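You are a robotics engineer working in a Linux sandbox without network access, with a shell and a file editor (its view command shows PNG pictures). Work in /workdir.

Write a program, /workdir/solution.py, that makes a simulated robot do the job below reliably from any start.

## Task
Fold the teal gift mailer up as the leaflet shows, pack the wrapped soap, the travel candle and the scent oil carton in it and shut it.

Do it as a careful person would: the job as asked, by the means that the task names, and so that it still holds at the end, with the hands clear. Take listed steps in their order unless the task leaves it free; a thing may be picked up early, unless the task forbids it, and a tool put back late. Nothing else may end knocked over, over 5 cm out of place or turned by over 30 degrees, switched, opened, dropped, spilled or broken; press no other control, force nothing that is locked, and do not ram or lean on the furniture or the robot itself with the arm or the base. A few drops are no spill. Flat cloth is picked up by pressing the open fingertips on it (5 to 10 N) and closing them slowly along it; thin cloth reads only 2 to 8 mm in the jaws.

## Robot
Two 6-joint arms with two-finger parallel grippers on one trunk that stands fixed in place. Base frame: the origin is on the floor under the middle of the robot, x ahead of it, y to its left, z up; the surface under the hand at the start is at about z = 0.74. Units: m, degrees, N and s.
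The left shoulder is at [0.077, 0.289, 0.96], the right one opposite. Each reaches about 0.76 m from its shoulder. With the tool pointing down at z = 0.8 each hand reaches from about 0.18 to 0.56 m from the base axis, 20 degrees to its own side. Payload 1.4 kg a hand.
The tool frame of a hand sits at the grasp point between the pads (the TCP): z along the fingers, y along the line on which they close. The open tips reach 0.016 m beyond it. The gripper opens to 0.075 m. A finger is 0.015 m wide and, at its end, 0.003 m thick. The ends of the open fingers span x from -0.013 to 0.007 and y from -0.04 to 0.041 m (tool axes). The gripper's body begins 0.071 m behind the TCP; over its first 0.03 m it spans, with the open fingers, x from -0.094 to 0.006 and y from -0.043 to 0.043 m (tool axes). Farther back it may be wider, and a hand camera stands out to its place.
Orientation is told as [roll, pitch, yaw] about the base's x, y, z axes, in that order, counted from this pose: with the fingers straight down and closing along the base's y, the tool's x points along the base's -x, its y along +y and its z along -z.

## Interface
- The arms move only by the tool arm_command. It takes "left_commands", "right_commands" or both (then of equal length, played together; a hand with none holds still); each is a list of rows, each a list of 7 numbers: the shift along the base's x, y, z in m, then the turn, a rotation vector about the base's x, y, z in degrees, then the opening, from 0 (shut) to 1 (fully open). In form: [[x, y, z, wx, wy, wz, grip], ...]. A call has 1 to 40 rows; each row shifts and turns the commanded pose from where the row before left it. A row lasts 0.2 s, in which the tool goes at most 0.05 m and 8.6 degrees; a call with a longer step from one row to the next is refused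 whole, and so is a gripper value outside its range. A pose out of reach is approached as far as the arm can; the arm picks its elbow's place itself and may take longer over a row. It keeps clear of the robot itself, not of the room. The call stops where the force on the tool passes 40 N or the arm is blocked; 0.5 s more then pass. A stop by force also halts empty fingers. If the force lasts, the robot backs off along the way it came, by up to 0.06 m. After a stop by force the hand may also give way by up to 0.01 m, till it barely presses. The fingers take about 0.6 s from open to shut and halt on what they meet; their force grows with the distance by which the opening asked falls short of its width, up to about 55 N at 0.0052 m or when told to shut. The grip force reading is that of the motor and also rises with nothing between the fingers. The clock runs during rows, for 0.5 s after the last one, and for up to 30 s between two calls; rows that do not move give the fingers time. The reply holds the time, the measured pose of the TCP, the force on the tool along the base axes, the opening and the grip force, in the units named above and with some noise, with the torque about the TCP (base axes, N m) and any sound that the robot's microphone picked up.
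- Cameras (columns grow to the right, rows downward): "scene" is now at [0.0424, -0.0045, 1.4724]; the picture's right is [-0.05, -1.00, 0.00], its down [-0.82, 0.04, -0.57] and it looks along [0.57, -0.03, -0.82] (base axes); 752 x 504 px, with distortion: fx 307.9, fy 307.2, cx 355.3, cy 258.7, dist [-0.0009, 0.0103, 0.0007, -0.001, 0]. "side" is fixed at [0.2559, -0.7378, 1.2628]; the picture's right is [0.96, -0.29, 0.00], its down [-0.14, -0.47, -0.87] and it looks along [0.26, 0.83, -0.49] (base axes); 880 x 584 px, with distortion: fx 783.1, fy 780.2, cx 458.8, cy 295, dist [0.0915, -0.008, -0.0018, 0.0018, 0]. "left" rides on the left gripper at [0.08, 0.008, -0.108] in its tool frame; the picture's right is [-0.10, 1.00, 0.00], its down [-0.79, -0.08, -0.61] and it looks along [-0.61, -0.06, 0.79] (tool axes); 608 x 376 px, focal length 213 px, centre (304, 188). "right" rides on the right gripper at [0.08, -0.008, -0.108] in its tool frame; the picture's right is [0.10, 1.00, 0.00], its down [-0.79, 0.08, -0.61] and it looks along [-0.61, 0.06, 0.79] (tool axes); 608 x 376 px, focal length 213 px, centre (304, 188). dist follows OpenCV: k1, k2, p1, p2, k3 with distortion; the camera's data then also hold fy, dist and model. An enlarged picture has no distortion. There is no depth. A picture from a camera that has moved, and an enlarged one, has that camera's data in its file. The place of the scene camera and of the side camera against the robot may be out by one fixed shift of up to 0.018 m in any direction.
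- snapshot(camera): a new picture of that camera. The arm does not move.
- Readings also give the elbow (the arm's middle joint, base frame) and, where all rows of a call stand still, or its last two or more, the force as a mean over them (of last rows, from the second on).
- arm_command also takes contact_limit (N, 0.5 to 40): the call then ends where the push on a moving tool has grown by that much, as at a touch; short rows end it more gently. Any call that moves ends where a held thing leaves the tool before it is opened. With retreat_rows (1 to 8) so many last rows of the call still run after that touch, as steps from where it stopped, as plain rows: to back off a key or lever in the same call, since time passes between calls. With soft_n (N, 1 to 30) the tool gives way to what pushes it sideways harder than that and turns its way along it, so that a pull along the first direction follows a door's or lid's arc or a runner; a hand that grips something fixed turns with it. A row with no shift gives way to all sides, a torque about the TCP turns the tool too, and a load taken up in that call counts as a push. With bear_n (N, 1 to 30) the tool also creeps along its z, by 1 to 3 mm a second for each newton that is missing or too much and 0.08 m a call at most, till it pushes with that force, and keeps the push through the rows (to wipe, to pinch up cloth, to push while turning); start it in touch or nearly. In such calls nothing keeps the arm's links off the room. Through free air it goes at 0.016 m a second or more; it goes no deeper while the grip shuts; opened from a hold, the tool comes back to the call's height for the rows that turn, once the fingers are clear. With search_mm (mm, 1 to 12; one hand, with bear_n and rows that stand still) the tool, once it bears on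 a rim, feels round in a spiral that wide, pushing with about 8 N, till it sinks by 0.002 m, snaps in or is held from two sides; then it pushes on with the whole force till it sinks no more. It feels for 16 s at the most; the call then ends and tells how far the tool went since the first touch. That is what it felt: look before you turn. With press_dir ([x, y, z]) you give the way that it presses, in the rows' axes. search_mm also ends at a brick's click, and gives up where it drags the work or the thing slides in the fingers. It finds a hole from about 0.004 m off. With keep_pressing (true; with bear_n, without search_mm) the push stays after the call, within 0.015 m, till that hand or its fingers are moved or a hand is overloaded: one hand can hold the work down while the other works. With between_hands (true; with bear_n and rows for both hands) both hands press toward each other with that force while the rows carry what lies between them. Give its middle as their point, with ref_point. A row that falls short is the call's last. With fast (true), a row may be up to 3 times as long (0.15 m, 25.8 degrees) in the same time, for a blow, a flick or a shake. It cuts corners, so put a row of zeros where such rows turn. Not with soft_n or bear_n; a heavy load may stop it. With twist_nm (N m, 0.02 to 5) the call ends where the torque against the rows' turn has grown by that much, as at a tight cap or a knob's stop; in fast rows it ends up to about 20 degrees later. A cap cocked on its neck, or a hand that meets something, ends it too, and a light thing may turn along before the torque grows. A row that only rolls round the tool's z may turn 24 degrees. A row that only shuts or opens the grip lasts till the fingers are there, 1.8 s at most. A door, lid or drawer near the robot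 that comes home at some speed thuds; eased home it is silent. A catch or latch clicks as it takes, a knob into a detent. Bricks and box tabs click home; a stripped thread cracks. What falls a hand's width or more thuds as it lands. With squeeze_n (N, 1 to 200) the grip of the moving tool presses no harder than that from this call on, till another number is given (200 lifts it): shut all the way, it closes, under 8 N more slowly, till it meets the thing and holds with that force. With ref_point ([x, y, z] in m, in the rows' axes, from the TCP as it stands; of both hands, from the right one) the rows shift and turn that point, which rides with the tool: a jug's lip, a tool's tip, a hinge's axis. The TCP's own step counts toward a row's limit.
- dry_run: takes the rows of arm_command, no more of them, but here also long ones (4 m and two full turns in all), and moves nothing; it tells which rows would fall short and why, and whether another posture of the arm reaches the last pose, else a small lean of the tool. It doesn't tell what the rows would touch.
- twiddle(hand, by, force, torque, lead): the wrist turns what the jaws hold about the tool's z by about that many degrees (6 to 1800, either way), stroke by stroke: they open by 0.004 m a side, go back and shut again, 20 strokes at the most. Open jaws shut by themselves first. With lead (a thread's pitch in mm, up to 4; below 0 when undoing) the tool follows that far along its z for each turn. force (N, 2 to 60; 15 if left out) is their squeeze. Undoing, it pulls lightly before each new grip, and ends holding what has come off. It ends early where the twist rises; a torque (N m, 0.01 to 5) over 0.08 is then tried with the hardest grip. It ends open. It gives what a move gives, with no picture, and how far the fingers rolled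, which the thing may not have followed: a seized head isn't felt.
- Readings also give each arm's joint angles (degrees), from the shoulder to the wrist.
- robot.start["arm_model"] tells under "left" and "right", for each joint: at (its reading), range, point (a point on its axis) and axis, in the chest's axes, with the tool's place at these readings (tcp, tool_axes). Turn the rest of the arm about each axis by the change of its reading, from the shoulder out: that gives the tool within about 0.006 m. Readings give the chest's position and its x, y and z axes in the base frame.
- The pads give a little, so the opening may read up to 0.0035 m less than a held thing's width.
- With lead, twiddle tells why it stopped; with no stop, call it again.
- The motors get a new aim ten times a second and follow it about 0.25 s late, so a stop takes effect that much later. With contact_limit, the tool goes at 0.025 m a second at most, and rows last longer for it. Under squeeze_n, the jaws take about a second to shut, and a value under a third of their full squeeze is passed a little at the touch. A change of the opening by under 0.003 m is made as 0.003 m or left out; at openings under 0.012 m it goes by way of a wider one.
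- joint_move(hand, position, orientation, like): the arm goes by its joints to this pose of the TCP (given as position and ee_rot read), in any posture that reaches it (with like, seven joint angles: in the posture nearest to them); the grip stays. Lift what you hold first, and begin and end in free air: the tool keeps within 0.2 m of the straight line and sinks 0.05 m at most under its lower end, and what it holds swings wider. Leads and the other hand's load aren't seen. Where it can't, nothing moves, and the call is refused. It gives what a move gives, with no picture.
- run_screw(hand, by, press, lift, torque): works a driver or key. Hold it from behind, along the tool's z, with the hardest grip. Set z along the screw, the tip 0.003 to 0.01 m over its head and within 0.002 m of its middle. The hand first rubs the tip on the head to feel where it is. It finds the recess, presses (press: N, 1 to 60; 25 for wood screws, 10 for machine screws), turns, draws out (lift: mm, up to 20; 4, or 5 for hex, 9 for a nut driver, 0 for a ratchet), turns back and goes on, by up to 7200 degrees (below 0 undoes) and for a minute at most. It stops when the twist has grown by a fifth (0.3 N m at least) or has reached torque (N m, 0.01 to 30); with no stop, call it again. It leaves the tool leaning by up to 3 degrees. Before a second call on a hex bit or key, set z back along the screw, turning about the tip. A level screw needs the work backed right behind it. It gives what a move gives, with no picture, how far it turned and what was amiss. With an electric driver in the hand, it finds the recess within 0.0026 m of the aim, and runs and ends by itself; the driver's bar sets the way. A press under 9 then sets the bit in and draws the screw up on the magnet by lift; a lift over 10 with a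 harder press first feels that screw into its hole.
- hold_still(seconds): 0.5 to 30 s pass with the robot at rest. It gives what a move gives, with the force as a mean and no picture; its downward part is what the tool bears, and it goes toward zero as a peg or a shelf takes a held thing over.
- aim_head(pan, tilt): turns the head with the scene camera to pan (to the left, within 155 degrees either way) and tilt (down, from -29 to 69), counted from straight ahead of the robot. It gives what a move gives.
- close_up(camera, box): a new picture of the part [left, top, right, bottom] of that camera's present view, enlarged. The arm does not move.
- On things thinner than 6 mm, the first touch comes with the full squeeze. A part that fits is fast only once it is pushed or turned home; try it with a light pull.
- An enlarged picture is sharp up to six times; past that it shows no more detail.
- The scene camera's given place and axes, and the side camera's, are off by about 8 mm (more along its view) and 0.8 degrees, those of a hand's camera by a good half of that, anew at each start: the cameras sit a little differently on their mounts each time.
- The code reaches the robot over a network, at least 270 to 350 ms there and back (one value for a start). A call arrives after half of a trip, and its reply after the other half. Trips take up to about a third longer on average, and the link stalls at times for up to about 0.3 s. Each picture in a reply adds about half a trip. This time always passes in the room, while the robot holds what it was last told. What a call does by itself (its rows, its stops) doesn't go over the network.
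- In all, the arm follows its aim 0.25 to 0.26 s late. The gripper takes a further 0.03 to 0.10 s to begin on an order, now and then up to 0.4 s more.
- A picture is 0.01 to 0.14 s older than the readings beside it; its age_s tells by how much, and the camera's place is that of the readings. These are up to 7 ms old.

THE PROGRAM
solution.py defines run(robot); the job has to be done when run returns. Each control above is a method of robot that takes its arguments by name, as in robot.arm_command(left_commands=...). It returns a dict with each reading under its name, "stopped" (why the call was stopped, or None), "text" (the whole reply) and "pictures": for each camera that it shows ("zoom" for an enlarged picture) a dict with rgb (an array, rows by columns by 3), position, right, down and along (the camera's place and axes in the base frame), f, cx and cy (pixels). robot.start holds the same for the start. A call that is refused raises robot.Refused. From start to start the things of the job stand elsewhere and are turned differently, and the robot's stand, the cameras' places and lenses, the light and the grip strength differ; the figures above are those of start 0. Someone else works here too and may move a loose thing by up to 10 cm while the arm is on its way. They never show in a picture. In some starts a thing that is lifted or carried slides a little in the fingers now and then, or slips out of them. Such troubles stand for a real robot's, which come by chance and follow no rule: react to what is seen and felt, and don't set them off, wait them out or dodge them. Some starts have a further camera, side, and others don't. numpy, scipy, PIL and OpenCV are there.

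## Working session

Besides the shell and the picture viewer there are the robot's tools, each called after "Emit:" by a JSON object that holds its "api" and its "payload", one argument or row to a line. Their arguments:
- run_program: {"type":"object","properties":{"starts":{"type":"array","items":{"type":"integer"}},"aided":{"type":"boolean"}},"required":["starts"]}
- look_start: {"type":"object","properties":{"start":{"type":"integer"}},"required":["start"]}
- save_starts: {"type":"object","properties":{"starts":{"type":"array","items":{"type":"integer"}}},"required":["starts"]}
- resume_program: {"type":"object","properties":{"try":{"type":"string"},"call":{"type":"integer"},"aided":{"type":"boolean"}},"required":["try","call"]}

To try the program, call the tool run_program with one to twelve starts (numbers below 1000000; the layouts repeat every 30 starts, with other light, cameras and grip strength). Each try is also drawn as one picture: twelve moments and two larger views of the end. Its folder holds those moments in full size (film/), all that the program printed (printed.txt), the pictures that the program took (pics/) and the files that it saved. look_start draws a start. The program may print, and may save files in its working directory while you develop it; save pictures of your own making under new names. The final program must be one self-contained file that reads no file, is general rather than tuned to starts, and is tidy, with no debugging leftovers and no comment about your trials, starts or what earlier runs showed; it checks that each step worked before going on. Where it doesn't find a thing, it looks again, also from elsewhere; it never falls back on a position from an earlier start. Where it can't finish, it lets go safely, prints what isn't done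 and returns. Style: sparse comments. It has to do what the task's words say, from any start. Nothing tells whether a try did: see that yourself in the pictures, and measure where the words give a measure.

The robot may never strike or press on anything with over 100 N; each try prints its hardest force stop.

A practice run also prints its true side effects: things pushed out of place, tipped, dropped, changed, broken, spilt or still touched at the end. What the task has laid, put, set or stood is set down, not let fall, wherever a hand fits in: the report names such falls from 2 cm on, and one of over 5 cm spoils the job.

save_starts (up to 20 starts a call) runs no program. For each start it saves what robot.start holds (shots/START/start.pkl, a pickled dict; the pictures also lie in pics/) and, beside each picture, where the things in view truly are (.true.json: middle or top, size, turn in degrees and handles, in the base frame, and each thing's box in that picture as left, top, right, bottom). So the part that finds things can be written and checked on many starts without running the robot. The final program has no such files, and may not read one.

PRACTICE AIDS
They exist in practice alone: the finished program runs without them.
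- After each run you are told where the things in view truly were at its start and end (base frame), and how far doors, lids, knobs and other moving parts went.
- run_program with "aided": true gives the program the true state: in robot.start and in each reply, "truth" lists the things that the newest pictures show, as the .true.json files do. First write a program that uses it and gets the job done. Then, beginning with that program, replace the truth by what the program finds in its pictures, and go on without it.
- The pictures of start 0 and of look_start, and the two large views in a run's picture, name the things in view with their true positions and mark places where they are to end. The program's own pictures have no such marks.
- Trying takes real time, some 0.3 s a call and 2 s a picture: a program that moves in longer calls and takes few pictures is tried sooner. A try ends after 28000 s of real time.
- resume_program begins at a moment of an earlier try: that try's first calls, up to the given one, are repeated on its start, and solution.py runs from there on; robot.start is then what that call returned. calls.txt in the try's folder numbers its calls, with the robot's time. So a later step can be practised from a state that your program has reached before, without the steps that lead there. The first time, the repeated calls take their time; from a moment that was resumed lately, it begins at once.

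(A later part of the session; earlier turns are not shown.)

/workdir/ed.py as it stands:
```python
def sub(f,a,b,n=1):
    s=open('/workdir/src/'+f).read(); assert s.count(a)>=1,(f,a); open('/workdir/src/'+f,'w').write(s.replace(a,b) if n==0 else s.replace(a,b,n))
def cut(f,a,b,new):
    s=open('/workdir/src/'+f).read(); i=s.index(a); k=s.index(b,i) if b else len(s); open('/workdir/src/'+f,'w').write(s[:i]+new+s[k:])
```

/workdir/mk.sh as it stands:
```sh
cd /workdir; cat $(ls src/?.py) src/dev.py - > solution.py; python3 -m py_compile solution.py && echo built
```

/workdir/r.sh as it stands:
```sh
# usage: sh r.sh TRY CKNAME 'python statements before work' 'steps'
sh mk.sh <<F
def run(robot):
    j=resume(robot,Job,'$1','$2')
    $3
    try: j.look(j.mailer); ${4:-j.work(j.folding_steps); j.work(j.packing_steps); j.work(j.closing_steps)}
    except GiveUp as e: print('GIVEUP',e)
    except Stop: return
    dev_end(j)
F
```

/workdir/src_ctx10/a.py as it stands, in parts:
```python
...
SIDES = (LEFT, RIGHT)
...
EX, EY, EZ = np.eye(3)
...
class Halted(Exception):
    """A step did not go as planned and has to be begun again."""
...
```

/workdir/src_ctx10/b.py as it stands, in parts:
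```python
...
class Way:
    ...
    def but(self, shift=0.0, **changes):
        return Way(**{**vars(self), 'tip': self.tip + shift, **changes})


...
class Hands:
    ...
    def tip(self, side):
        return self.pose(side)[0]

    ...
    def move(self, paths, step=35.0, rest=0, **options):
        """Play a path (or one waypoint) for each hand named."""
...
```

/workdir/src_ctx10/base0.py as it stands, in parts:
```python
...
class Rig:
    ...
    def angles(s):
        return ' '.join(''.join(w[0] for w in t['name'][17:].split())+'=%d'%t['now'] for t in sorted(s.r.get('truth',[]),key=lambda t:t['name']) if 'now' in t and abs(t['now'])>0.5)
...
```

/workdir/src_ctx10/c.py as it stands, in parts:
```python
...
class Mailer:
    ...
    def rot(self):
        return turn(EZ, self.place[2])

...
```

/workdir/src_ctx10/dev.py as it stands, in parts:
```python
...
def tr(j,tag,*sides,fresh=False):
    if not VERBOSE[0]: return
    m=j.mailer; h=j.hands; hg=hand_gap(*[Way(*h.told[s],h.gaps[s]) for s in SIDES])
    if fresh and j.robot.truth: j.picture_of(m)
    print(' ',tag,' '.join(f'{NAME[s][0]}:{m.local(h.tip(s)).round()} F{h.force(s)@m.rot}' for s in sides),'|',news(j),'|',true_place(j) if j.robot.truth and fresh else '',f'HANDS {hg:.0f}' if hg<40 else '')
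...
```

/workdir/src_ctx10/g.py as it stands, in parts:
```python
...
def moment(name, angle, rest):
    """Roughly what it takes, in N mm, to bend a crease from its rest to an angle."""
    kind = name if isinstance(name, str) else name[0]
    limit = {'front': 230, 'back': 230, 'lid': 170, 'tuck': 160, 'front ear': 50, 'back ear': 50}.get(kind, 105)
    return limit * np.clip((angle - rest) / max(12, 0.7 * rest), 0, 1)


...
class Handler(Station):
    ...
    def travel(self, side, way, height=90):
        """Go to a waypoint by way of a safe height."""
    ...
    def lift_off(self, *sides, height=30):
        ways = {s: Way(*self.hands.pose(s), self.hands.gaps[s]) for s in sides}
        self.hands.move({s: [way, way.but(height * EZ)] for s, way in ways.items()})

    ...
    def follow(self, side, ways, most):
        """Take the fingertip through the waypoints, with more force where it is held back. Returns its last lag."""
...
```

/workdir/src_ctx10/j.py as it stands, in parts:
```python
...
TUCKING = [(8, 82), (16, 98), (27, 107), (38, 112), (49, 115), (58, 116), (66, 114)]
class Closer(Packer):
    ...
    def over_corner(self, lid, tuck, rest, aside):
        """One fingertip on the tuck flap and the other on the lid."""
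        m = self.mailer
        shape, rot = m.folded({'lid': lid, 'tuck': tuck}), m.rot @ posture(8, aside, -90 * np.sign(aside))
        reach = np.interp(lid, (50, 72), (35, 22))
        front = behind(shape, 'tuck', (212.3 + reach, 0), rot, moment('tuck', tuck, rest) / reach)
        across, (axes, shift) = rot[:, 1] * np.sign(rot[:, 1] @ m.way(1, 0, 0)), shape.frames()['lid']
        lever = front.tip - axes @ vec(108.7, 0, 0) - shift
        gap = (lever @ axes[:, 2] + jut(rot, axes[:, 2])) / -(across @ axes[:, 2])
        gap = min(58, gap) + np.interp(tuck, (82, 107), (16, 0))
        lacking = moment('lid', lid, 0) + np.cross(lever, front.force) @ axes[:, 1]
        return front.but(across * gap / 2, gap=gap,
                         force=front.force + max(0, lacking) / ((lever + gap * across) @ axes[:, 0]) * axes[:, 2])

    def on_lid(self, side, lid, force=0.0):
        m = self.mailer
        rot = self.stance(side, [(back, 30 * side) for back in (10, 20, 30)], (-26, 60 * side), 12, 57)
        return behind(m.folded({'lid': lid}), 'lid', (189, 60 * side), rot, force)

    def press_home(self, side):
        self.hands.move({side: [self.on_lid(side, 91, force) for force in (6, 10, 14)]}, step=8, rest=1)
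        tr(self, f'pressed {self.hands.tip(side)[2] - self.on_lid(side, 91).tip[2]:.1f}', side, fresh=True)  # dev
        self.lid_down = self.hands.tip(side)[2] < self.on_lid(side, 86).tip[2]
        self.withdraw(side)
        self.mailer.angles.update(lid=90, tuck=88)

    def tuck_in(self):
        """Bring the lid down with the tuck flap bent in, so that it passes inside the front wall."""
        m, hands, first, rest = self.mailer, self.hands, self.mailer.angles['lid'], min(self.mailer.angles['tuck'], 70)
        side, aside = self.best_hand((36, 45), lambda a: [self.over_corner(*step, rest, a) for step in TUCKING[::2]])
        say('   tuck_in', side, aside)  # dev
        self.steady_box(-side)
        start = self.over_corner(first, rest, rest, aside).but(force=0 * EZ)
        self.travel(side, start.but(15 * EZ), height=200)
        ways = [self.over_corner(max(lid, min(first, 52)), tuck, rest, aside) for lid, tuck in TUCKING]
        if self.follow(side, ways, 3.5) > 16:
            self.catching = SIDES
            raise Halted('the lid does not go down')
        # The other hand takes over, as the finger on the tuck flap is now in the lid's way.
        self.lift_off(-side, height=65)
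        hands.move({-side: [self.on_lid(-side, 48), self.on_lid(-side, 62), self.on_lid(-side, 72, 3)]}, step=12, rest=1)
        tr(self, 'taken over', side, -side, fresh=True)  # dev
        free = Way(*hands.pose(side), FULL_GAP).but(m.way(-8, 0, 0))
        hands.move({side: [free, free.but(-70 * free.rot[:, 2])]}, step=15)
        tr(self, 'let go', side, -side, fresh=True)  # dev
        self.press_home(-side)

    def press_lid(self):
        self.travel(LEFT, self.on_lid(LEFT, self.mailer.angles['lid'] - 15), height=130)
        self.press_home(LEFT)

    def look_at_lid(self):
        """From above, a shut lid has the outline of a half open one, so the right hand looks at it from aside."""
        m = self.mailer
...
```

Emit:
{"api": "resume_program", "payload": {
  "try": "063_start8",
  "call": 418,
  "aided": true
}}

```text
start 8: the program crashed; ended at 954 s after 0 calls; force stops 0; side effects: none; picture: runs/064_start8/film.png
truly, at the start (base frame, m): teal gift mailer middle [0.454, 0.151, 0.741], turned -71.0 degrees; wrapped soap middle [0.524, -0.142, 0.759], turned -63.0 degrees; teal gift mailer inside top [0.458, 0.152, 0.743], turned -71.0 degrees; travel candle middle [0.607, -0.108, 0.761], turned -66.0 degrees; scent oil carton middle [0.682, -0.066, 0.761], turned -71.0 degrees; teal gift mailer front wall middle [0.377, 0.124, 0.741], turned to 0.0 degrees (shut 90.0, open 0.0); teal gift mailer right front ear middle [0.416, 0.017, 0.741], turned to -0.0 degrees (shut 90.0, open 0.0); teal gift mailer left front ear middle [0.34, 0.231, 0.741], turned to -0.0 degrees (shut 90.0, open 0.0); teal gift mailer right inner wall middle [0.515, -0.021, 0.741], turned to 0.0 degrees (shut 90.0, open 0.0); teal gift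 mailer left outer wall middle [0.413, 0.265, 0.741], turned to -0.0 degrees (shut 90.0, open 0.0); teal gift mailer right wall top middle [0.505, 0.008, 0.741], turned to 0.0 degrees (shut 90.0, open 0.0); teal gift mailer right outer wall middle [0.494, 0.037, 0.741], turned to -0.0 degrees (shut 90.0, open 0.0); teal gift mailer left wall top middle [0.403, 0.294, 0.741], turned to 0.0 degrees (shut 90.0, open 0.0); teal gift mailer left inner wall middle [0.393, 0.323, 0.741], turned to 0.0 degrees (shut 90.0, open 0.0); teal gift mailer back wall middle [0.531, 0.178, 0.741], turned to -0.0 degrees (shut 90.0, open 0.0); teal gift mailer left back ear middle [0.492, 0.285, 0.741], turned to 0.0 degrees (shut 90.0, open 0.0)
truly, at the end (base frame, m): teal gift mailer middle [0.41, 0.081, 0.741], turned -90.0 degrees; wrapped soap middle [0.406, 0.038, 0.753], turned -180.0 degrees; teal gift mailer inside top [0.414, 0.081, 0.743], turned -90.0 degrees; travel candle middle [0.427, 0.095, 0.755], turned -83.0 degrees; scent oil carton middle [0.403, 0.134, 0.755], turned -179.0 degrees; teal gift mailer left front ear middle [0.379, 0.171, 0.768], turned to 89.5 degrees (shut 90.0, open 0.0); teal gift mailer left wall top middle [0.41, 0.171, 0.797], turned to 82.0 degrees (shut 90.0, open 0.0); teal gift mailer left outer wall middle [0.41, 0.175, 0.769], turned to 89.5 degrees (shut 90.0, open 0.0); teal gift mailer left inner wall middle [0.41, 0.167, 0.77], turned to 97.2 degrees (shut 90.0, open 0.0); teal gift mailer left lid wing middle [0.453, 0.162, 0.852], turned to 94.6 degrees (shut 90.0, open 0.0); teal gift mailer left back ear middle [0.441, 0.171, 0.768], turned to 89.5 degrees (shut 90.0, open 0.0); teal gift mailer front wall middle [0.356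, 0.081, 0.769], turned to 89.5 degrees (shut 90.0, open 0.0); teal gift mailer tuck flap middle [0.462, 0.081, 0.916], turned to 56.6 degrees (shut 90.0, open 0.0); teal gift mailer lid middle [0.472, 0.081, 0.848], turned to -7.6 degrees (shut 90.0, open 0.0)
truly, parts that move: teal gift mailer front wall turns from 90 (shut) to 0 (open) degrees: 0 at the start, 0 to 151.9 on the way, 89.5 at the end; teal gift mailer right front ear turns from 90 (shut) to 0 (open) degrees: -0 at the start, -45.7 to 166.8 on the way, 89.5 at the end; teal gift mailer left front ear turns from 90 (shut) to 0 (open) degrees: -0 at the start, -45.7 to 153.8 on the way, 89.5 at the end; teal gift mailer right inner wall turns from 90 (shut) to 0 (open) degrees: 0 at the start, -0.1 to 110.2 on the way, 98.4 at the end; teal gift mailer left outer wall turns from 90 (shut) to 0 (open) degrees: -0 at the start, -0.3 to 90.5 on the way, 89.5 at the end; teal gift mailer right wall top turns from 90 (shut) to 0 (open) degrees: 0 at the start, -0.6 to 95.6 on the way, 80.7 at the end; teal gift mailer right outer wall turns from 90 (shut) to 0 (open) degrees: -0 at the start, -0.1 to 90.5 on the way, 89.6 at the end; teal gift mailer left wall top turns from 90 (shut) to 0 (open) degrees: 0 at the start, -0.8 to 98.2 on the way, 82 at the end
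Traceback (most recent call last):
  File "solution.py", line 2094, in run
    try: j.look(j.mailer); j.work(j.folding_steps); j.work(j.packing_steps); j.work(j.closing_steps)
         ~~~~~~^^^^^^^^^^
  File "solution.py", line 926, in look
    shut = ['lid', 'tuck'] * (m.angles['lid'] > 60 and attempt == 0)
           ~~~~~~~~~~~~~~~~^~~~~~~~~~~~~~~~~~~~~~~~~~~~~~~~~~~~~~~~~
TypeError: can't multiply sequence by non-int of type 'numpy.bool'
```

```bash
cd /workdir && python3 - <<'E'
from ed import *
sub('f.py',"""shut = ['lid', 'tuck'] * (m.angles['lid'] > 60 and attempt == 0)""","""shut = ['lid', 'tuck'] if m.angles['lid'] > 60 and attempt == 0 else []""")
E
grep -n "\] \* (" src/?.py; sh r.sh 063_start8 tuck_in1 "VERBOSE[0]=3"
```

```text
src/h.py:198:        return Way(m.at(along, 85 * side, height) + side * rot[:, 1] * (4.5 * cos(tilt) + 20 * sin(tilt)), rot, 0,
built
```

Emit:
{"api": "resume_program", "payload": {
  "try": "063_start8",
  "call": 418,
  "aided": true
}}

```text
start 8: the program ran to its end; ended at 1051 s after 68 calls; force stops 0; side effects: none; picture: runs/065_start8/film.png
truly, at the start (base frame, m): teal gift mailer middle [0.454, 0.151, 0.741], turned -71.0 degrees; wrapped soap middle [0.524, -0.142, 0.759], turned -63.0 degrees; teal gift mailer inside top [0.458, 0.152, 0.743], turned -71.0 degrees; travel candle middle [0.607, -0.108, 0.761], turned -66.0 degrees; scent oil carton middle [0.682, -0.066, 0.761], turned -71.0 degrees; teal gift mailer front wall middle [0.377, 0.124, 0.741], turned to 0.0 degrees (shut 90.0, open 0.0); teal gift mailer right front ear middle [0.416, 0.017, 0.741], turned to -0.0 degrees (shut 90.0, open 0.0); teal gift mailer left front ear middle [0.34, 0.231, 0.741], turned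 to -0.0 degrees (shut 90.0, open 0.0); teal gift mailer right inner wall middle [0.515, -0.021, 0.741], turned to 0.0 degrees (shut 90.0, open 0.0); teal gift mailer left outer wall middle [0.413, 0.265, 0.741], turned to -0.0 degrees (shut 90.0, open 0.0); teal gift mailer right wall top middle [0.505, 0.008, 0.741], turned to 0.0 degrees (shut 90.0, open 0.0); teal gift mailer right outer wall middle [0.494, 0.037, 0.741], turned to -0.0 degrees (shut 90.0, open 0.0); teal gift mailer left wall top middle [0.403, 0.294, 0.741], turned to 0.0 degrees (shut 90.0, open 0.0); teal gift mailer left inner wall middle [0.393, 0.323, 0.741], turned to 0.0 degrees (shut 90.0, open 0.0); teal gift mailer back wall middle [0.531, 0.178, 0.741], turned to -0.0 degrees (shut 90.0, open 0.0); teal gift mailer left back ear middle [0.492, 0.285, 0.741], turned to 0.0 degrees (shut 90.0, open 0.0)
truly, at the end (base frame, m): teal gift mailer middle [0.413, 0.042, 0.741], turned -93.0 degrees; wrapped soap middle [0.407, 0.0, 0.753], turned 178.0 degrees; teal gift mailer inside top [0.417, 0.042, 0.743], turned -93.0 degrees; travel candle middle [0.431, 0.056, 0.755], turned -86.0 degrees; scent oil carton middle [0.408, 0.096, 0.755], turned 178.0 degrees; teal gift mailer left front ear middle [0.387, 0.134, 0.768], turned to 89.5 degrees (shut 90.0, open 0.0); teal gift mailer left wall top middle [0.418, 0.132, 0.797], turned to 82.4 degrees (shut 90.0, open 0.0); teal gift mailer left outer wall middle [0.418, 0.135, 0.769], turned to 89.5 degrees (shut 90.0, open 0.0); teal gift mailer left inner wall middle [0.417, 0.128, 0.77], turned to 96.8 degrees (shut 90.0, open 0.0); teal gift mailer left lid wing middle [0.417, 0.124, 0.774], turned to 89.0 degrees (shut 90.0,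 open 0.0); teal gift mailer right front ear middle [0.378, -0.046, 0.768], turned to 89.5 degrees (shut 90.0, open 0.0); teal gift mailer right wall top middle [0.408, -0.048, 0.797], turned to 80.8 degrees (shut 90.0, open 0.0); teal gift mailer right outer wall middle [0.408, -0.051, 0.769], turned to 89.6 degrees (shut 90.0, open 0.0)
truly, parts that move: teal gift mailer front wall turns from 90 (shut) to 0 (open) degrees: 0 at the start, 0 to 89.5 on the way, 89.1 at the end; teal gift mailer right front ear turns from 90 (shut) to 0 (open) degrees: -0 at the start, -0 to 89.7 on the way, 89.5 at the end; teal gift mailer left front ear turns from 90 (shut) to 0 (open) degrees: -0 at the start, -0 to 90 on the way, 89.5 at the end; teal gift mailer right inner wall turns from 90 (shut) to 0 (open) degrees: 0 at the start, 0 to 98.4 on the way, 98.4 at the end; teal gift mailer left outer wall turns from 90 (shut) to 0 (open) degrees: -0 at the start, -0 to 90.4 on the way, 89.5 at the end; teal gift mailer right wall top turns from 90 (shut) to 0 (open) degrees: 0 at the start, 0 to 80.8 on the way, 80.8 at the end; teal gift mailer right outer wall turns from 90 (shut) to 0 (open) degrees: -0 at the start, -0 to 90.2 on the way, 89.6 at the end; teal gift mailer left wall top turns from 90 (shut) to 0 (open) degrees: 0 at the start, 0 to 82.4 on the way, 82.4 at the end
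0.4 -0.  -3.7] | lid=14 tuck=123 | [418.  46.   0.] 
    gap 41 extra [-1.8 -0.  -0.6] lag [-7.5  0.5 -1.3] l:[ 11.   1. 133.] F[-0.7  0.3 -3.7] | lid=16 | [418.  46.   0.] 
    gap 41 extra [-2.5  0.1 -0.7] lag [-5.8  0.9 -1.1] l:[  9.   0. 133.] F[-1.3  0.3 -3.9] | lid=17 tuck=121 | [418.  46.   0.] 
    gap 44 extra [-3.3  0.2 -1.2] lag [-7.7  1.1 -4.9] l:[  3.   0. 119.] F[-1.3 -0.2 -5.1] | lid=25 tuck=124 | [418.  46.   0.] 
    gap 44 extra [-3.5  0.3 -1.7] lag [-6.6  1.3 -4.6] l:[  2.   0. 119.] F[-2.2 -0.  -5.4] | lid=26 | [418.  46.   0.] 
    gap 44 extra [-3.1  0.4 -1.5] lag [3.6 0.8 2.5] l:[ -8.   1. 112.] F[-1.9  0.8 -4.4] | lid=38 tuck=117 | [418.  46.   0.] 
    gap 51 extra [-1.8  0.2 -1.1] lag [11.6 -1.8  2.9] l:[-20.   3.  94.] F[ 0.1 -0.1 -6. ] | lid=57 tuck=103 | [418.  46.   0.] 
    gap 51 extra [-0.6 -0.1 -0.8] lag [11.5 -2.5  3.5] l:[-20.   4.  93.] F[ 1.4 -0.5 -5.5] |  | [418.  46.   0.] 
    gap 51 extra [ 0.6 -0.4 -0.2] lag [10.4 -3.   4.9] l:[-19.   5.  92.] F[ 2.4 -0.5 -4.5] | tuck=106 | [418.  46.   0.] 
    gap 53 extra [ 1.1 -0.8 -0. ] lag [ 4.5 -3.4  1.8] l:[-15.   5.  85.] F[ 3.9 -1.3 -5.4] | lid=61 tuck=117 | [418.  46.   0.] 
    gap 53 extra [ 1.6 -1.1  0.2] lag [ 4.3 -3.4  1.9] l:[-15.   5.  85.] F[ 4.4 -1.6 -5.2] |  | [418.  46.   0.] 
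    gap 53 extra [ 1.9 -1.5  0.5] lag [ 3.5 -3.   2.8] l:[-14.   5.  84.] F[ 4.5 -1.5 -4.3] | lid=62 tuck=119 | [418.  46.   0.] 
    gap 57 extra [ 1.3 -1.6  0.4] lag [-5.9 -1.4 -0.7] l:[-7.  3. 79.] F[ 4.9 -1.6 -4.1] | back=89 lid=59 tuck=131 | [418.  46.   0.] 
    gap 57 extra [-0.2 -1.5  0.2] lag [-13.4   1.4  -2.1] l:[ 1.  1. 80.] F[ 2.6 -0.5 -2.5] | lid=53 | [418.  46.   0.] 
    gap 57 extra [-1.6 -1.2 -0.1] lag [-13.    2.4  -2.4] l:[ 1. -1. 81.] F[ 1.3 -0.4 -2.8] | tuck=130 | [418.  46.   0.] 
  taken over l:[-3.  0. 77.] F[ 1.3 -0.1 -1.9] r:[  2. -54.  97.] F[-2.7 -0.3 -3.5] | back=91 lid=56 tuck=134 | [418.  46.   0.] HANDS 27
  let go l:[-21.  41. 133.] F[-0.1  0.   0.5] r:[-12. -58.  90.] F[-1.4  0.1 -3. ] | lid=65 tuck=104 | [416.  45.  -2.] 
  pressed -4.3 r:[-25. -62.  55.] F[ -0.4  -0.3 -12.7] | lid=91 tuck=88 | [413.  42.  -3.] 
  look 480 [432.1  51.7  -2.3] 0.41/100 lid=90 tuck=88 | off [19.1  9.7  0.7] Lin 100!=97
  look 482 [432.3  51.7  -2.3] 0.48/98 lid=38 tuck=-12 | off [19.3  9.7  0.7] Lin 100!=97
  lid 89.3 99
== end call 486 t=1051
END front=89 back=91 lid=91 tuck=88 Lfrea=90 Lbaea=90 Lou=90 Lto=82 Lin=97 Lwi=89 Rfrea=90 Rbaea=90 Rou=90 Rto=81 Rin=98 Rwi=96
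```

```bash
cd /workdir && cut -c1-190 runs/065_start8/printed.txt | head -60
```

```text
  look 419 [429.6  90.9   0.9] 0.68/214 front=88 back=88 lid=-7 tuck=58 Lfrea=90 Lbaea=90 Lou=90 Lto=80 Lin=100 Lwi=93 Rfrea=90 Rbaea=90 Rou=90 Rto=80 Rin=100 Rwi=95 | off [19.6  9.9  0.9] 
== slide1 call 419 t=0
   route [429.6  90.9   0.9] [436.  52.   0.] 3
  look 428 [437.5  56.1   0.5] 0.67/209 Lwi=88 Rwi=90 | off [19.5 10.1  0.5] Lin 100!=97
  goods [16. 14.  2.]/-83 err[-1. -0. -0.] [ -5. -42.   2.]/-0 err[ 0. -0. -0.] [-6. 53.  2.]/1 err[ 1. -1. -0.] TILT90
== tuck_in1 call 429 t=973
   tuck_in 1 36
  landed 4.1 r:[ -9. -86.  62.] F[ 0.9  0.6 -1.2] | front=90 back=89 lid=-8 tuck=57 Lfrea=90 Lbaea=90 Lou=90 Lto=82 Lin=97 Lwi=89 Rfrea=90 Rbaea=90 Rou=90 Rto=81 Rin=98 Rwi=96 |  
  landed 1.2 r:[-11. -89.  62.] F[ 0.7  0.4 -0.8] |  |  
  bearing r:[-11. -86.  63.] F[ -0.5  -1.6 -14.6] |  |  
    gap 53 extra [ 0.4 -0.   0.2] lag [ 3.7 -0.3  1.8] l:[ 33.   2. 166.] F[ 0.4 -0.2 -2.5] | back=91 lid=11 tuck=86 | [418.  46.   0.] 
    gap 45 extra [-0.  -0.1 -0.2] lag [-3.7 -0.9 -3.6] l:[ 23.   2. 153.] F[ 1.3 -0.7 -4.9] | lid=16 tuck=106 | [418.  46.   0.] 
    gap 41 extra [-1.  -0.1 -0.4] lag [-9.3  0.4 -2.1] l:[ 13.   1. 133.] F[ 0.4 -0.  -3.7] | lid=14 tuck=123 | [418.  46.   0.] 
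    gap 41 extra [-1.8 -0.  -0.6] lag [-7.5  0.5 -1.3] l:[ 11.   1. 133.] F[-0.7  0.3 -3.7] | lid=16 | [418.  46.   0.] 
    gap 41 extra [-2.5  0.1 -0.7] lag [-5.8  0.9 -1.1] l:[  9.   0. 133.] F[-1.3  0.3 -3.9] | lid=17 tuck=121 | [418.  46.   0.] 
    gap 44 extra [-3.3  0.2 -1.2] lag [-7.7  1.1 -4.9] l:[  3.   0. 119.] F[-1.3 -0.2 -5.1] | lid=25 tuck=124 | [418.  46.   0.] 
    gap 44 extra [-3.5  0.3 -1.7] lag [-6.6  1.3 -4.6] l:[  2.   0. 119.] F[-2.2 -0.  -5.4] | lid=26 | [418.  46.   0.] 
    gap 44 extra [-3.1  0.4 -1.5] lag [3.6 0.8 2.5] l:[ -8.   1. 112.] F[-1.9  0.8 -4.4] | lid=38 tuck=117 | [418.  46.   0.] 
    gap 51 extra [-1.8  0.2 -1.1] lag [11.6 -1.8  2.9] l:[-20.   3.  94.] F[ 0.1 -0.1 -6. ] | lid=57 tuck=103 | [418.  46.   0.] 
    gap 51 extra [-0.6 -0.1 -0.8] lag [11.5 -2.5  3.5] l:[-20.   4.  93.] F[ 1.4 -0.5 -5.5] |  | [418.  46.   0.] 
    gap 51 extra [ 0.6 -0.4 -0.2] lag [10.4 -3.   4.9] l:[-19.   5.  92.] F[ 2.4 -0.5 -4.5] | tuck=106 | [418.  46.   0.] 
    gap 53 extra [ 1.1 -0.8 -0. ] lag [ 4.5 -3.4  1.8] l:[-15.   5.  85.] F[ 3.9 -1.3 -5.4] | lid=61 tuck=117 | [418.  46.   0.] 
    gap 53 extra [ 1.6 -1.1  0.2] lag [ 4.3 -3.4  1.9] l:[-15.   5.  85.] F[ 4.4 -1.6 -5.2] |  | [418.  46.   0.] 
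    gap 53 extra [ 1.9 -1.5  0.5] lag [ 3.5 -3.   2.8] l:[-14.   5.  84.] F[ 4.5 -1.5 -4.3] | lid=62 tuck=119 | [418.  46.   0.] 
    gap 57 extra [ 1.3 -1.6  0.4] lag [-5.9 -1.4 -0.7] l:[-7.  3. 79.] F[ 4.9 -1.6 -4.1] | back=89 lid=59 tuck=131 | [418.  46.   0.] 
    gap 57 extra [-0.2 -1.5  0.2] lag [-13.4   1.4  -2.1] l:[ 1.  1. 80.] F[ 2.6 -0.5 -2.5] | lid=53 | [418.  46.   0.] 
    gap 57 extra [-1.6 -1.2 -0.1] lag [-13.    2.4  -2.4] l:[ 1. -1. 81.] F[ 1.3 -0.4 -2.8] | tuck=130 | [418.  46.   0.] 
  taken over l:[-3.  0. 77.] F[ 1.3 -0.1 -1.9] r:[  2. -54.  97.] F[-2.7 -0.3 -3.5] | back=91 lid=56 tuck=134 | [418.  46.   0.] HANDS 27
  let go l:[-21.  41. 133.] F[-0.1  0.   0.5] r:[-12. -58.  90.] F[-1.4  0.1 -3. ] | lid=65 tuck=104 | [416.  45.  -2.] 
  pressed -4.3 r:[-25. -62.  55.] F[ -0.4  -0.3 -12.7] | lid=91 tuck=88 | [413.  42.  -3.] 
  look 480 [432.1  51.7  -2.3] 0.41/100 lid=90 tuck=88 | off [19.1  9.7  0.7] Lin 100!=97
  look 482 [432.3  51.7  -2.3] 0.48/98 lid=38 tuck=-12 | off [19.3  9.7  0.7] Lin 100!=97
  lid 89.3 99
== end call 486 t=1051
END front=89 back=91 lid=91 tuck=88 Lfrea=90 Lbaea=90 Lou=90 Lto=82 Lin=97 Lwi=89 Rfrea=90 Rbaea=90 Rou=90 Rto=81 Rin=98 Rwi=96
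```

View /workdir/runs/065_start8/film.png

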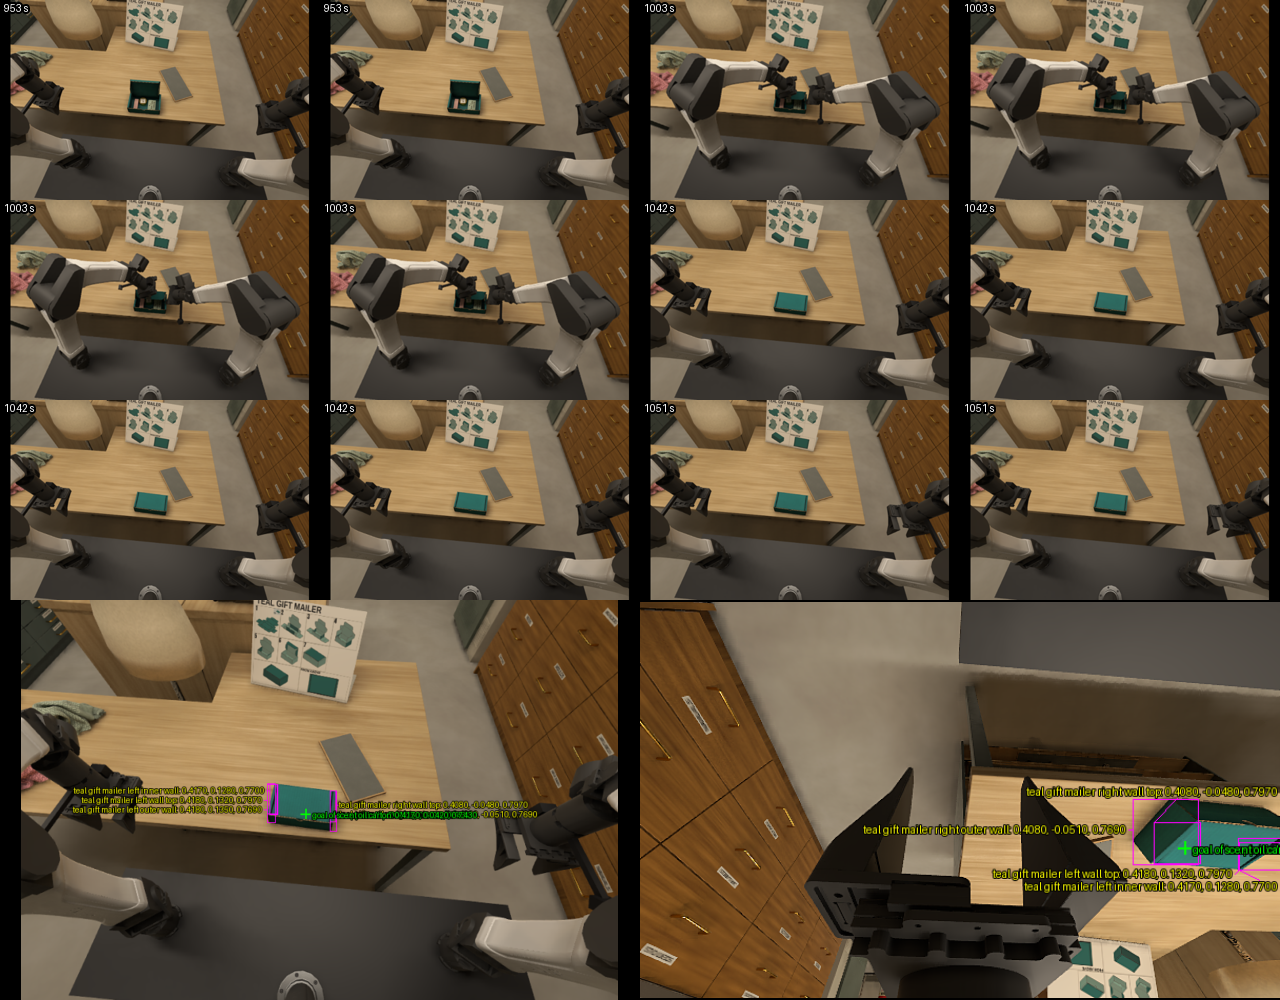

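```bash
cd /workdir && nproc && for s in 0 6 26; do echo "--- $s"; awk '/== tuck_in1/,/== end/' runs/063_start$s/printed.txt | cut -c1-170 | grep -v "landed\|bearing\|goods" | head -12; done; sh r.sh 063_start6 tuck_in1 "VERBOSE[0]=3; STOP[0]='fold_wing-1'" "j.work(j.closing_steps)"
```

```text
2
--- 0
== tuck_in1 call 403 t=910
   tuck_in 1 36
   HALTED the lid does not go down
  ! 422 arm_command stopped in row 4 (left hand): the held thing left the tool; the commanded pose is now the measured one []
  look 427 [414.7  90.1   5.2] 0.66/202 lid=8 | off [12.7 20.1  0.2] lid 8!=3
== fold_wing-2 call 427 t=956
   posture (28, 30) 0.1
  peak r:[ 53. -47. 104.] F[ 0.4 -1.   1.3] l:[-13.  88.  63.] F[ -0.1   0.8 -15.9] | lid=-3 Rwi=172 | [406.  67.   3.] 
  look 446 [418.3  87.4   4.1] 0.62/200 lid=2 tuck=56 Rwi=100 | off [12.3 20.4  1.1] 
== fold_wing2 call 446 t=992
  peak l:[ 58.  49. 107.] F[ 3.6 -1.3 -1.2] r:[ -9. -88.  64.] F[  0.1   0.1 -17.3] | lid=-8 Lwi=172 | [406.  67.   3.] 
  look 463 [418.4  87.4   4. ] 0.66/214 Lwi=98 | off [12.4 20.4  1. ] 
--- 6
== tuck_in1 call 428 t=1006
   tuck_in 1 36
   HALTED the lid does not go down
  look 442 [418.6 200.8   1.5] 0.69/233 lid=4 | off [-9.4 17.8  0.5] lid 4!=-0 Lto 80!=86 Lin 100!=94
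== fold_wing-2 call 442 t=1038
  peak r:[ 57. -48. 108.] F[ 2.2  0.7 -0.8] l:[-9. 87. 65.] F[  0.2   0.4 -17. ] | lid=-8 Rwi=172 | [428. 183.   1.] 
  look 459 [418.9 200.5   1.5] 0.74/259 lid=-1 Rwi=99 | off [-9.1 17.5  0.5] Lto 80!=86 Lin 100!=94
== fold_wing2 call 459 t=1072
  peak l:[ 61.  49. 106.] F[ 1.9 -0.1 -1. ] r:[-10. -85.  63.] F[ -0.8  -1.3 -15.2] | lid=-11 Lwi=172 | [429. 183.   1.] 
  look 476 [419.1 200.4   1.3] 0.74/257 Lwi=98 | off [-9.9 17.4  0.3] Lto 80!=86 Lin 100!=94
== tuck_in2 call 476 t=1108
   tuck_in 1 36
--- 26
== tuck_in1 call 431 t=959
   tuck_in 1 36
  (74, 4, 6) l:[-11.   2.  72.] F[-2.8 -0.7 -5.1] | back=91 lid=66 tuck=106 | [409.  84.  -1.] 
  (78, -5, 7) l:[-12.   4.  75.] F[-2.5 -0.9 -7.2] | lid=68 tuck=103 | [409.  84.  -1.] 
  (85, -6, 8) l:[-12.   5.  73.] F[-1.6 -1.4 -9.2] | lid=72 tuck=102 | [409.  84.  -1.] 
  look 459 [422.5  72.8  -1.2] 0.44/87 lid=40 tuck=85 | off [ 13.5 -11.2  -0.2] lid 40!=72 tuck 85!=102 Lto 80!=86 Lin 100!=94
  look 461 [422.6  72.8  -1.2] 0.43/87 tuck=-13 | off [ 13.6 -11.2  -0.2] lid 39!=72 tuck -13!=102 Lto 80!=86 Lin 100!=94
  look 463 [406.4  86.  -41. ] 0.07/18 lid=65 tuck=75 | off [ -2.6   2.  -40. ] lid 65!=72 tuck 75!=102 Lto 80!=86 Lin 100!=94
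  look 465 [422.5  72.8  -1.2] 0.47/85 lid=38 tuck=-9 | off [ 13.5 -11.2  -0.2] lid 38!=72 tuck -9!=102 Lto 80!=86 Lin 100!=94
  lid 75.4 72.8
== press_lid1 call 469 t=1021
  look 475 [422.9  71.6  -1.1] 0.45/107 tuck=71 | off [ 12.9 -11.4  -0.1] lid 37!=92 tuck 71!=88 Lto 80!=86 Lin 100!=94
built
```

Emit:
{"api": "resume_program", "payload": {
  "try": "063_start6",
  "call": 428,
  "aided": true
}}

```text
start 6: the program ran to its end; ended at 1042 s after 19 calls; force stops 0; side effects: none; picture: runs/066_start6/film.png
truly, at the start (base frame, m): teal gift mailer middle [0.383, 0.332, 0.741], turned -63.0 degrees; wrapped soap middle [0.345, -0.182, 0.759], turned -21.0 degrees; teal gift mailer inside top [0.387, 0.334, 0.743], turned -63.0 degrees; travel candle middle [0.384, -0.101, 0.761], turned -24.0 degrees; scent oil carton middle [0.412, -0.02, 0.761], turned -29.0 degrees; teal gift mailer front wall middle [0.311, 0.295, 0.741], turned to 0.0 degrees (shut 90.0, open 0.0); teal gift mailer right front ear middle [0.363, 0.194, 0.741], turned to -0.0 degrees (shut 90.0, open 0.0); teal gift mailer right outer wall middle [0.438, 0.224, 0.741], turned to -0.0 degrees (shut 90.0, open 0.0); teal gift mailer right wall top middle [0.452, 0.197, 0.741], turned to 0.0 degrees (shut 90.0, open 0.0); teal gift mailer back wall middle [0.456, 0.369, 0.741], turned to -0.0 degrees (shut 90.0, open 0.0); teal gift mailer left front ear middle [0.261, 0.397, 0.741], turned to -0.0 degrees (shut 90.0, open 0.0); teal gift mailer right back ear middle [0.506, 0.267, 0.741], turned to 0.0 degrees (shut 90.0, open 0.0); teal gift mailer right inner wall middle [0.466, 0.17, 0.741], turned to 0.0 degrees (shut 90.0, open 0.0); teal gift mailer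 left outer wall middle [0.329, 0.44, 0.741], turned to -0.0 degrees (shut 90.0, open 0.0); teal gift mailer left wall top middle [0.315, 0.467, 0.741], turned to 0.0 degrees (shut 90.0, open 0.0); teal gift mailer left back ear middle [0.404, 0.469, 0.741], turned to 0.0 degrees (shut 90.0, open 0.0)
truly, at the end (base frame, m): teal gift mailer middle [0.428, 0.183, 0.741], turned -89.0 degrees; wrapped soap middle [0.426, 0.141, 0.753], turned 3.0 degrees; teal gift mailer inside top [0.432, 0.183, 0.743], turned -89.0 degrees; travel candle middle [0.44, 0.197, 0.755], turned -55.0 degrees; scent oil carton middle [0.423, 0.237, 0.755], turned 3.0 degrees; teal gift mailer left front ear middle [0.395, 0.272, 0.768], turned to 89.5 degrees (shut 90.0, open 0.0); teal gift mailer left wall top middle [0.426, 0.273, 0.797], turned to 85.6 degrees (shut 90.0, open 0.0); teal gift mailer left lid wing middle [0.458, 0.265, 0.849], turned to 90.9 degrees (shut 90.0, open 0.0); teal gift mailer left outer wall middle [0.426, 0.277, 0.769], turned to 89.5 degrees (shut 90.0, open 0.0); teal gift mailer left inner wall middle [0.426, 0.269, 0.77], turned to 93.7 degrees (shut 90.0, open 0.0); teal gift mailer left back ear middle [0.456, 0.274, 0.767], turned to 89.5 degrees (shut 90.0, open 0.0); teal gift mailer tuck flap middle [0.458, 0.184, 0.914], turned to 55.4 degrees (shut 90.0, open 0.0); teal gift mailer front wall middle [0.374, 0.182, 0.769], turned to 89.7 degrees (shut 90.0, open 0.0); teal gift mailer lid middle [0.48, 0.184, 0.849], turned to 0.8 degrees (shut 90.0, open 0.0); teal gift mailer back wall middle [0.482, 0.184, 0.769], turned to 90.8 degrees (shut 90.0, open 0.0); teal gift mailer right lid wing middle [0.462, 0.104, 0.849], turned to 97.1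 degrees (shut 90.0, open 0.0)
truly, parts that move: teal gift mailer front wall turns from 90 (shut) to 0 (open) degrees: 0 at the start, 0 to 153.3 on the way, 89.7 at the end; teal gift mailer right front ear turns from 90 (shut) to 0 (open) degrees: -0 at the start, -49.6 to 168.2 on the way, 89.5 at the end; teal gift mailer right outer wall turns from 90 (shut) to 0 (open) degrees: -0 at the start, -0.1 to 90.5 on the way, 89.5 at the end; teal gift mailer right wall top turns from 90 (shut) to 0 (open) degrees: 0 at the start, 0 to 92.2 on the way, 83.7 at the end; teal gift mailer back wall turns from 90 (shut) to 0 (open) degrees: -0 at the start, -0 to 148.9 on the way, 90.8 at the end; teal gift mailer left front ear turns from 90 (shut) to 0 (open) degrees: -0 at the start, -49.6 to 153 on the way, 89.5 at the end; teal gift mailer right back ear turns from 90 (shut) to 0 (open) degrees: 0 at the start, -27.5 to 165.7 on the way, 89.5 at the end; teal gift mailer right inner wall turns from 90 (shut) to 0 (open) degrees: 0 at the start, 0 to 110.5 on the way, 95.5 at the end
  look 429 [418.7 200.7   1.6] 0.71/249 front=88 back=88 lid=-5 tuck=55 Lfrea=90 Lbaea=90 Lou=90 Lto=80 Lin=100 Lwi=90 Rfrea=90 Rbaea=90 Rou=90 Rto=80 Rin=100 Rwi=96 | off [-9.3 17.7  0.6] Lto 80!=86 Lin 100!=94
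== tuck_in1 call 429 t=0
   tuck_in 1 36
  landed 1.0 r:[-11. -89.  62.] F[ 0.6  0.7 -1.5] | front=90 back=89 lid=-6 tuck=54 Lfrea=90 Lbaea=90 Lou=90 Lto=86 Lin=94 Lwi=91 Rfrea=90 Rbaea=90 Rou=90 Rto=84 Rin=96 Rwi=97 |  
  bearing r:[-11. -86.  63.] F[ -0.5  -1.  -15.6] |  |  
    gap 53 extra [-0.4 -0.2  0.3] lag [-3.8 -1.6  2.4] l:[ 41.   3. 165.] F[-0.7 -0.1 -2. ] | tuck=55 | [428. 183.   1.] 
    gap 45 extra [-3.3 -0.3 -1.3] lag [-26.   -1.5 -14.4] l:[ 45.   3. 164.] F[-1.1 -1.2 -5.9] |  | [428. 183.   1.] 
    gap 45 extra [-3.5 -0.5 -3. ] lag [-20.3  -1.2 -15. ] l:[ 39.   3. 165.] F[-3.3 -1.6 -8.2] | lid=-4 | [428. 183.   1.] 
    gap 45 extra [-3.5 -0.7 -3.5] lag [-18.1  -1.4 -15.3] l:[ 37.   3. 165.] F[ -3.1  -1.9 -10.3] |  | [428. 183.   1.] 
   HALTED the lid does not go down
  look 447 [418.6 200.8   1.5] 0.70/236 lid=5 | off [-9.4 17.8  0.5] lid 5!=1 Lto 80!=86 Lin 100!=94
== fold_wing-1 call 447 t=1041
```

```bash
cd /workdir && python3 - <<'E'
from ed import *
sub('j.py',"moment('tuck', tuck, rest) / reach)","moment('tuck', tuck, rest) / 35)")
cut('j.py',"        start = self.over_corner(first, rest, rest, aside)","    def press_lid(self):",'''        start = self.over_corner(first, rest, rest, aside).but(force=0 * EZ)
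        self.travel(side, start.but(15 * EZ), height=200)
        hands.move({side: [start, self.over_corner(first + 4, rest + 12, rest, aside)]}, step=8, rest=1)
        for lid, tuck in TUCKING:
            way = self.over_corner(max(lid, min(first + 4, 52)), tuck, rest, aside)
            self.follow(side, [way], 3.5)
            if hands.tip(side)[2] > way.tip[2] + 15:
                self.catching = SIDES
                raise Halted('the lid does not go down')
        # The other hand takes over, as the finger on the tuck flap is now in the lid's way.
        self.lift_off(-side, height=65)
        hands.move({-side: [self.on_lid(-side, 48), self.on_lid(-side, 62), self.on_lid(-side, 72, 3)]}, step=12, rest=1)
        tr(self, 'taken over', side, -side, fresh=True)  # dev
        free = way.but(m.way(-2, 0, 0), force=m.way(1.5, 0, 0))
        hands.move({side: free}, step=4, rest=2)
        tr(self, 'yielded', side, -side, fresh=True)  # dev
        hands.move({side: free.but(m.way(-15, 0, 0) - 70 * free.rot[:, 2], force=0 * EZ)}, step=12)
        tr(self, 'let go', side, -side, fresh=True)  # dev
        self.press_home(-side)

''')
E
sh r.sh 063_start6 tuck_in1 "VERBOSE[0]=3; STOP[0]='fold_wing-1'" "j.work(j.closing_steps)"
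```

```text
built
```

Emit:
{"api": "resume_program", "payload": {
  "try": "063_start6",
  "call": 428,
  "aided": true
}}

```text
start 6: the program ran to its end; ended at 1109 s after 67 calls; force stops 0; side effects: none; picture: runs/067_start6/film.png
truly, at the start (base frame, m): teal gift mailer middle [0.383, 0.332, 0.741], turned -63.0 degrees; wrapped soap middle [0.345, -0.182, 0.759], turned -21.0 degrees; teal gift mailer inside top [0.387, 0.334, 0.743], turned -63.0 degrees; travel candle middle [0.384, -0.101, 0.761], turned -24.0 degrees; scent oil carton middle [0.412, -0.02, 0.761], turned -29.0 degrees; teal gift mailer front wall middle [0.311, 0.295, 0.741], turned to 0.0 degrees (shut 90.0, open 0.0); teal gift mailer right front ear middle [0.363, 0.194, 0.741], turned to -0.0 degrees (shut 90.0, open 0.0); teal gift mailer right outer wall middle [0.438, 0.224, 0.741], turned to -0.0 degrees (shut 90.0, open 0.0); teal gift mailer right wall top middle [0.452, 0.197, 0.741], turned to 0.0 degrees (shut 90.0, open 0.0); teal gift mailer back wall middle [0.456, 0.369, 0.741], turned to -0.0 degrees (shut 90.0, open 0.0); teal gift mailer left front ear middle [0.261, 0.397, 0.741], turned to -0.0 degrees (shut 90.0, open 0.0); teal gift mailer right back ear middle [0.506, 0.267, 0.741], turned to 0.0 degrees (shut 90.0, open 0.0); teal gift mailer right inner wall middle [0.466, 0.17, 0.741], turned to 0.0 degrees (shut 90.0, open 0.0); teal gift mailer left outer wall middle [0.329, 0.44, 0.741], turned to -0.0 degrees (shut 90.0, open 0.0); teal gift mailer left wall top middle [0.315, 0.467, 0.741], turned to 0.0 degrees (shut 90.0, open 0.0); teal gift mailer left back ear middle [0.404, 0.469, 0.741], turned to 0.0 degrees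 (shut 90.0, open 0.0)
truly, at the end (base frame, m): teal gift mailer middle [0.436, 0.19, 0.741], turned -87.0 degrees; wrapped soap middle [0.43, 0.147, 0.753], turned 4.0 degrees; teal gift mailer inside top [0.44, 0.19, 0.743], turned -87.0 degrees; travel candle middle [0.445, 0.204, 0.755], turned -53.0 degrees; scent oil carton middle [0.427, 0.244, 0.755], turned 6.0 degrees; teal gift mailer left front ear middle [0.4, 0.279, 0.768], turned to 89.5 degrees (shut 90.0, open 0.0); teal gift mailer left wall top middle [0.431, 0.28, 0.797], turned to 85.6 degrees (shut 90.0, open 0.0); teal gift mailer left lid wing middle [0.465, 0.274, 0.849], turned to 90.6 degrees (shut 90.0, open 0.0); teal gift mailer left outer wall middle [0.431, 0.284, 0.769], turned to 89.5 degrees (shut 90.0, open 0.0); teal gift mailer left inner wall middle [0.431, 0.277, 0.77], turned to 93.6 degrees (shut 90.0, open 0.0); teal gift mailer front wall middle [0.382, 0.187, 0.769], turned to 89.6 degrees (shut 90.0, open 0.0); teal gift mailer tuck flap middle [0.468, 0.192, 0.913], turned to 59.5 degrees (shut 90.0, open 0.0); teal gift mailer lid middle [0.489, 0.193, 0.849], turned to 1.5 degrees (shut 90.0, open 0.0); teal gift mailer back wall middle [0.49, 0.193, 0.769], turned to 89.4 degrees (shut 90.0, open 0.0); gift goods board middle [0.381, -0.102, 0.744], turned -24.0 degrees; teal gift mailer right lid wing middle [0.474, 0.113, 0.849], turned to 96.9 degrees (shut 90.0, open 0.0)
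truly, parts that move: teal gift mailer front wall turns from 90 (shut) to 0 (open) degrees: 0 at the start, 0 to 89.7 on the way, 89.6 at the end; teal gift mailer right front ear turns from 90 (shut) to 0 (open) degrees: -0 at the start, -0 to 89.5 on the way, 89.5 at the end; teal gift mailer right outer wall turns from 90 (shut) to 0 (open) degrees: -0 at the start, -0 to 89.6 on the way, 89.5 at the end; teal gift mailer right wall top turns from 90 (shut) to 0 (open) degrees: 0 at the start, 0 to 86.2 on the way, 83.4 at the end; teal gift mailer back wall turns from 90 (shut) to 0 (open) degrees: -0 at the start, -0 to 91.4 on the way, 89.4 at the end; teal gift mailer left front ear turns from 90 (shut) to 0 (open) degrees: -0 at the start, -0 to 89.5 on the way, 89.5 at the end; teal gift mailer right back ear turns from 90 (shut) to 0 (open) degrees: 0 at the start, 0 to 89.5 on the way, 89.5 at the end; teal gift mailer right inner wall turns from 90 (shut) to 0 (open) degrees: 0 at the start, 0 to 95.8 on the way, 95.8 at the end
tra [-2.2 -0.3  0.3] lag [-19.7  -2.8   2.4] l:[ 23.   4. 129.] F[-1.8  0.8 -0.3] | lid=8 | [428. 183.   1.] 
    gap 41 extra [-3.5 -0.6  0.6] lag [-16.2  -2.5   3.1] l:[ 20.   4. 128.] F[-3.5  0.4 -0.2] | lid=10 tuck=48 | [428. 183.   1.] 
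    gap 41 extra [-3.5 -0.9  1. ] lag [-14.1  -2.7   3.2] l:[ 18.   4. 128.] F[-4.5 -0.1 -0.2] | lid=11 tuck=45 | [428. 183.   1.] 
    gap 44 extra [-2.7 -0.3 -0.4] lag [-24.7  -2.5  -3.3] l:[ 20.   4. 117.] F[-1.4  0.1 -1.1] | back=91 lid=10 tuck=60 | [428. 183.   1.] 
  ! 457 arm_command stopped in row 3 (left hand): the held thing left the tool; the commanded pose is now the measured one []
    gap 44 extra [-3.5 -0.5 -0.5] lag [-13.7  -1.7  -1.1] l:[  9.   3. 115.] F[-3.1 -0.2 -1.9] | tuck=58 | [420. 182.   6.] 
    gap 44 extra [-3.5 -0.7 -0.8] lag [-16.5  -1.9  -3. ] l:[ 12.   3. 117.] F[-4.  -0.6 -2.5] |  | [420. 182.   6.] 
    gap 51 extra [-1.7 -0.3 -1. ] lag [-15.8  -3.1  -8.9] l:[  7.   5. 105.] F[ 1.3 -1.5 -5.7] | lid=13 tuck=70 | [420. 182.   6.] 
    gap 51 extra [-3.4 -0.5 -1.9] lag [-14.8  -1.4  -8.3] l:[  6.   3. 105.] F[-0.6 -1.4 -6. ] | tuck=71 | [420. 182.   6.] 
    gap 51 extra [-3.5 -0.6 -2.8] lag [-14.6  -1.   -8.6] l:[  6.   3. 105.] F[-2.1 -1.6 -7.1] |  | [420. 182.   6.] 
    gap 53 extra [-2.1 -0.3 -1.6] lag [-19.   -2.9 -14.8] l:[  8.   5. 101.] F[ 2.  -2.4 -8. ] | tuck=80 | [420. 182.   6.] 
    gap 53 extra [-3.5 -0.5 -3.3] lag [-18.7  -1.1 -14.8] l:[  8.   3. 101.] F[-0.3 -2.4 -9.1] |  | [420. 182.   6.] 
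    gap 53 extra [-3.5 -0.7 -3.5] lag [-18.2  -1.3 -14.8] l:[  7.   3. 101.] F[ -1.5  -2.6 -11. ] |  | [420. 182.   6.] 
    gap 57 extra [-2.6 -0.2 -2.4] lag [-23.8  -1.8 -21.5] l:[ 11.   4. 100.] F[  2.9  -3.1 -10.6] | lid=12 tuck=88 | [420. 182.   6.] 
    gap 57 extra [-3.5 -0.2 -3.5] lag [-18.1  -0.2 -21.3] l:[  6.   2. 100.] F[  1.1  -3.4 -13.9] | lid=14 tuck=85 | [420. 182.   6.] 
    gap 57 extra [-3.5 -0.2 -3.5] lag [-17.8   0.4 -21.7] l:[  5.   1. 100.] F[  0.2  -3.3 -15.1] |  | [420. 182.   6.] 
   HALTED the lid does not go down
  look 484 [373.9 197.2  16.8] 0.41/116 tuck=65 | off [-27.1  12.2  -0.2] lid -5!=2 tuck 65!=55 Lto 80!=86 Lin 100!=94
  look 486 [391.5 202.4  16.8] 0.73/217 lid=5 tuck=56 Rwi=90 | off [-9.5 17.4 -0.2] lid 5!=2 Lto 80!=86 Lin 100!=94 Rwi 90!=97
== slide1 call 486 t=1084
   route [391.5 202.4  16.8] [412. 204.   4.] 3
  look 495 [426.3 208.    3.2] 0.74/250 tuck=58 Rwi=95 | off [-9.7 18.   0.2] Lto 80!=86 Lin 100!=94
== fold_wing-1 call 495 t=1108
```

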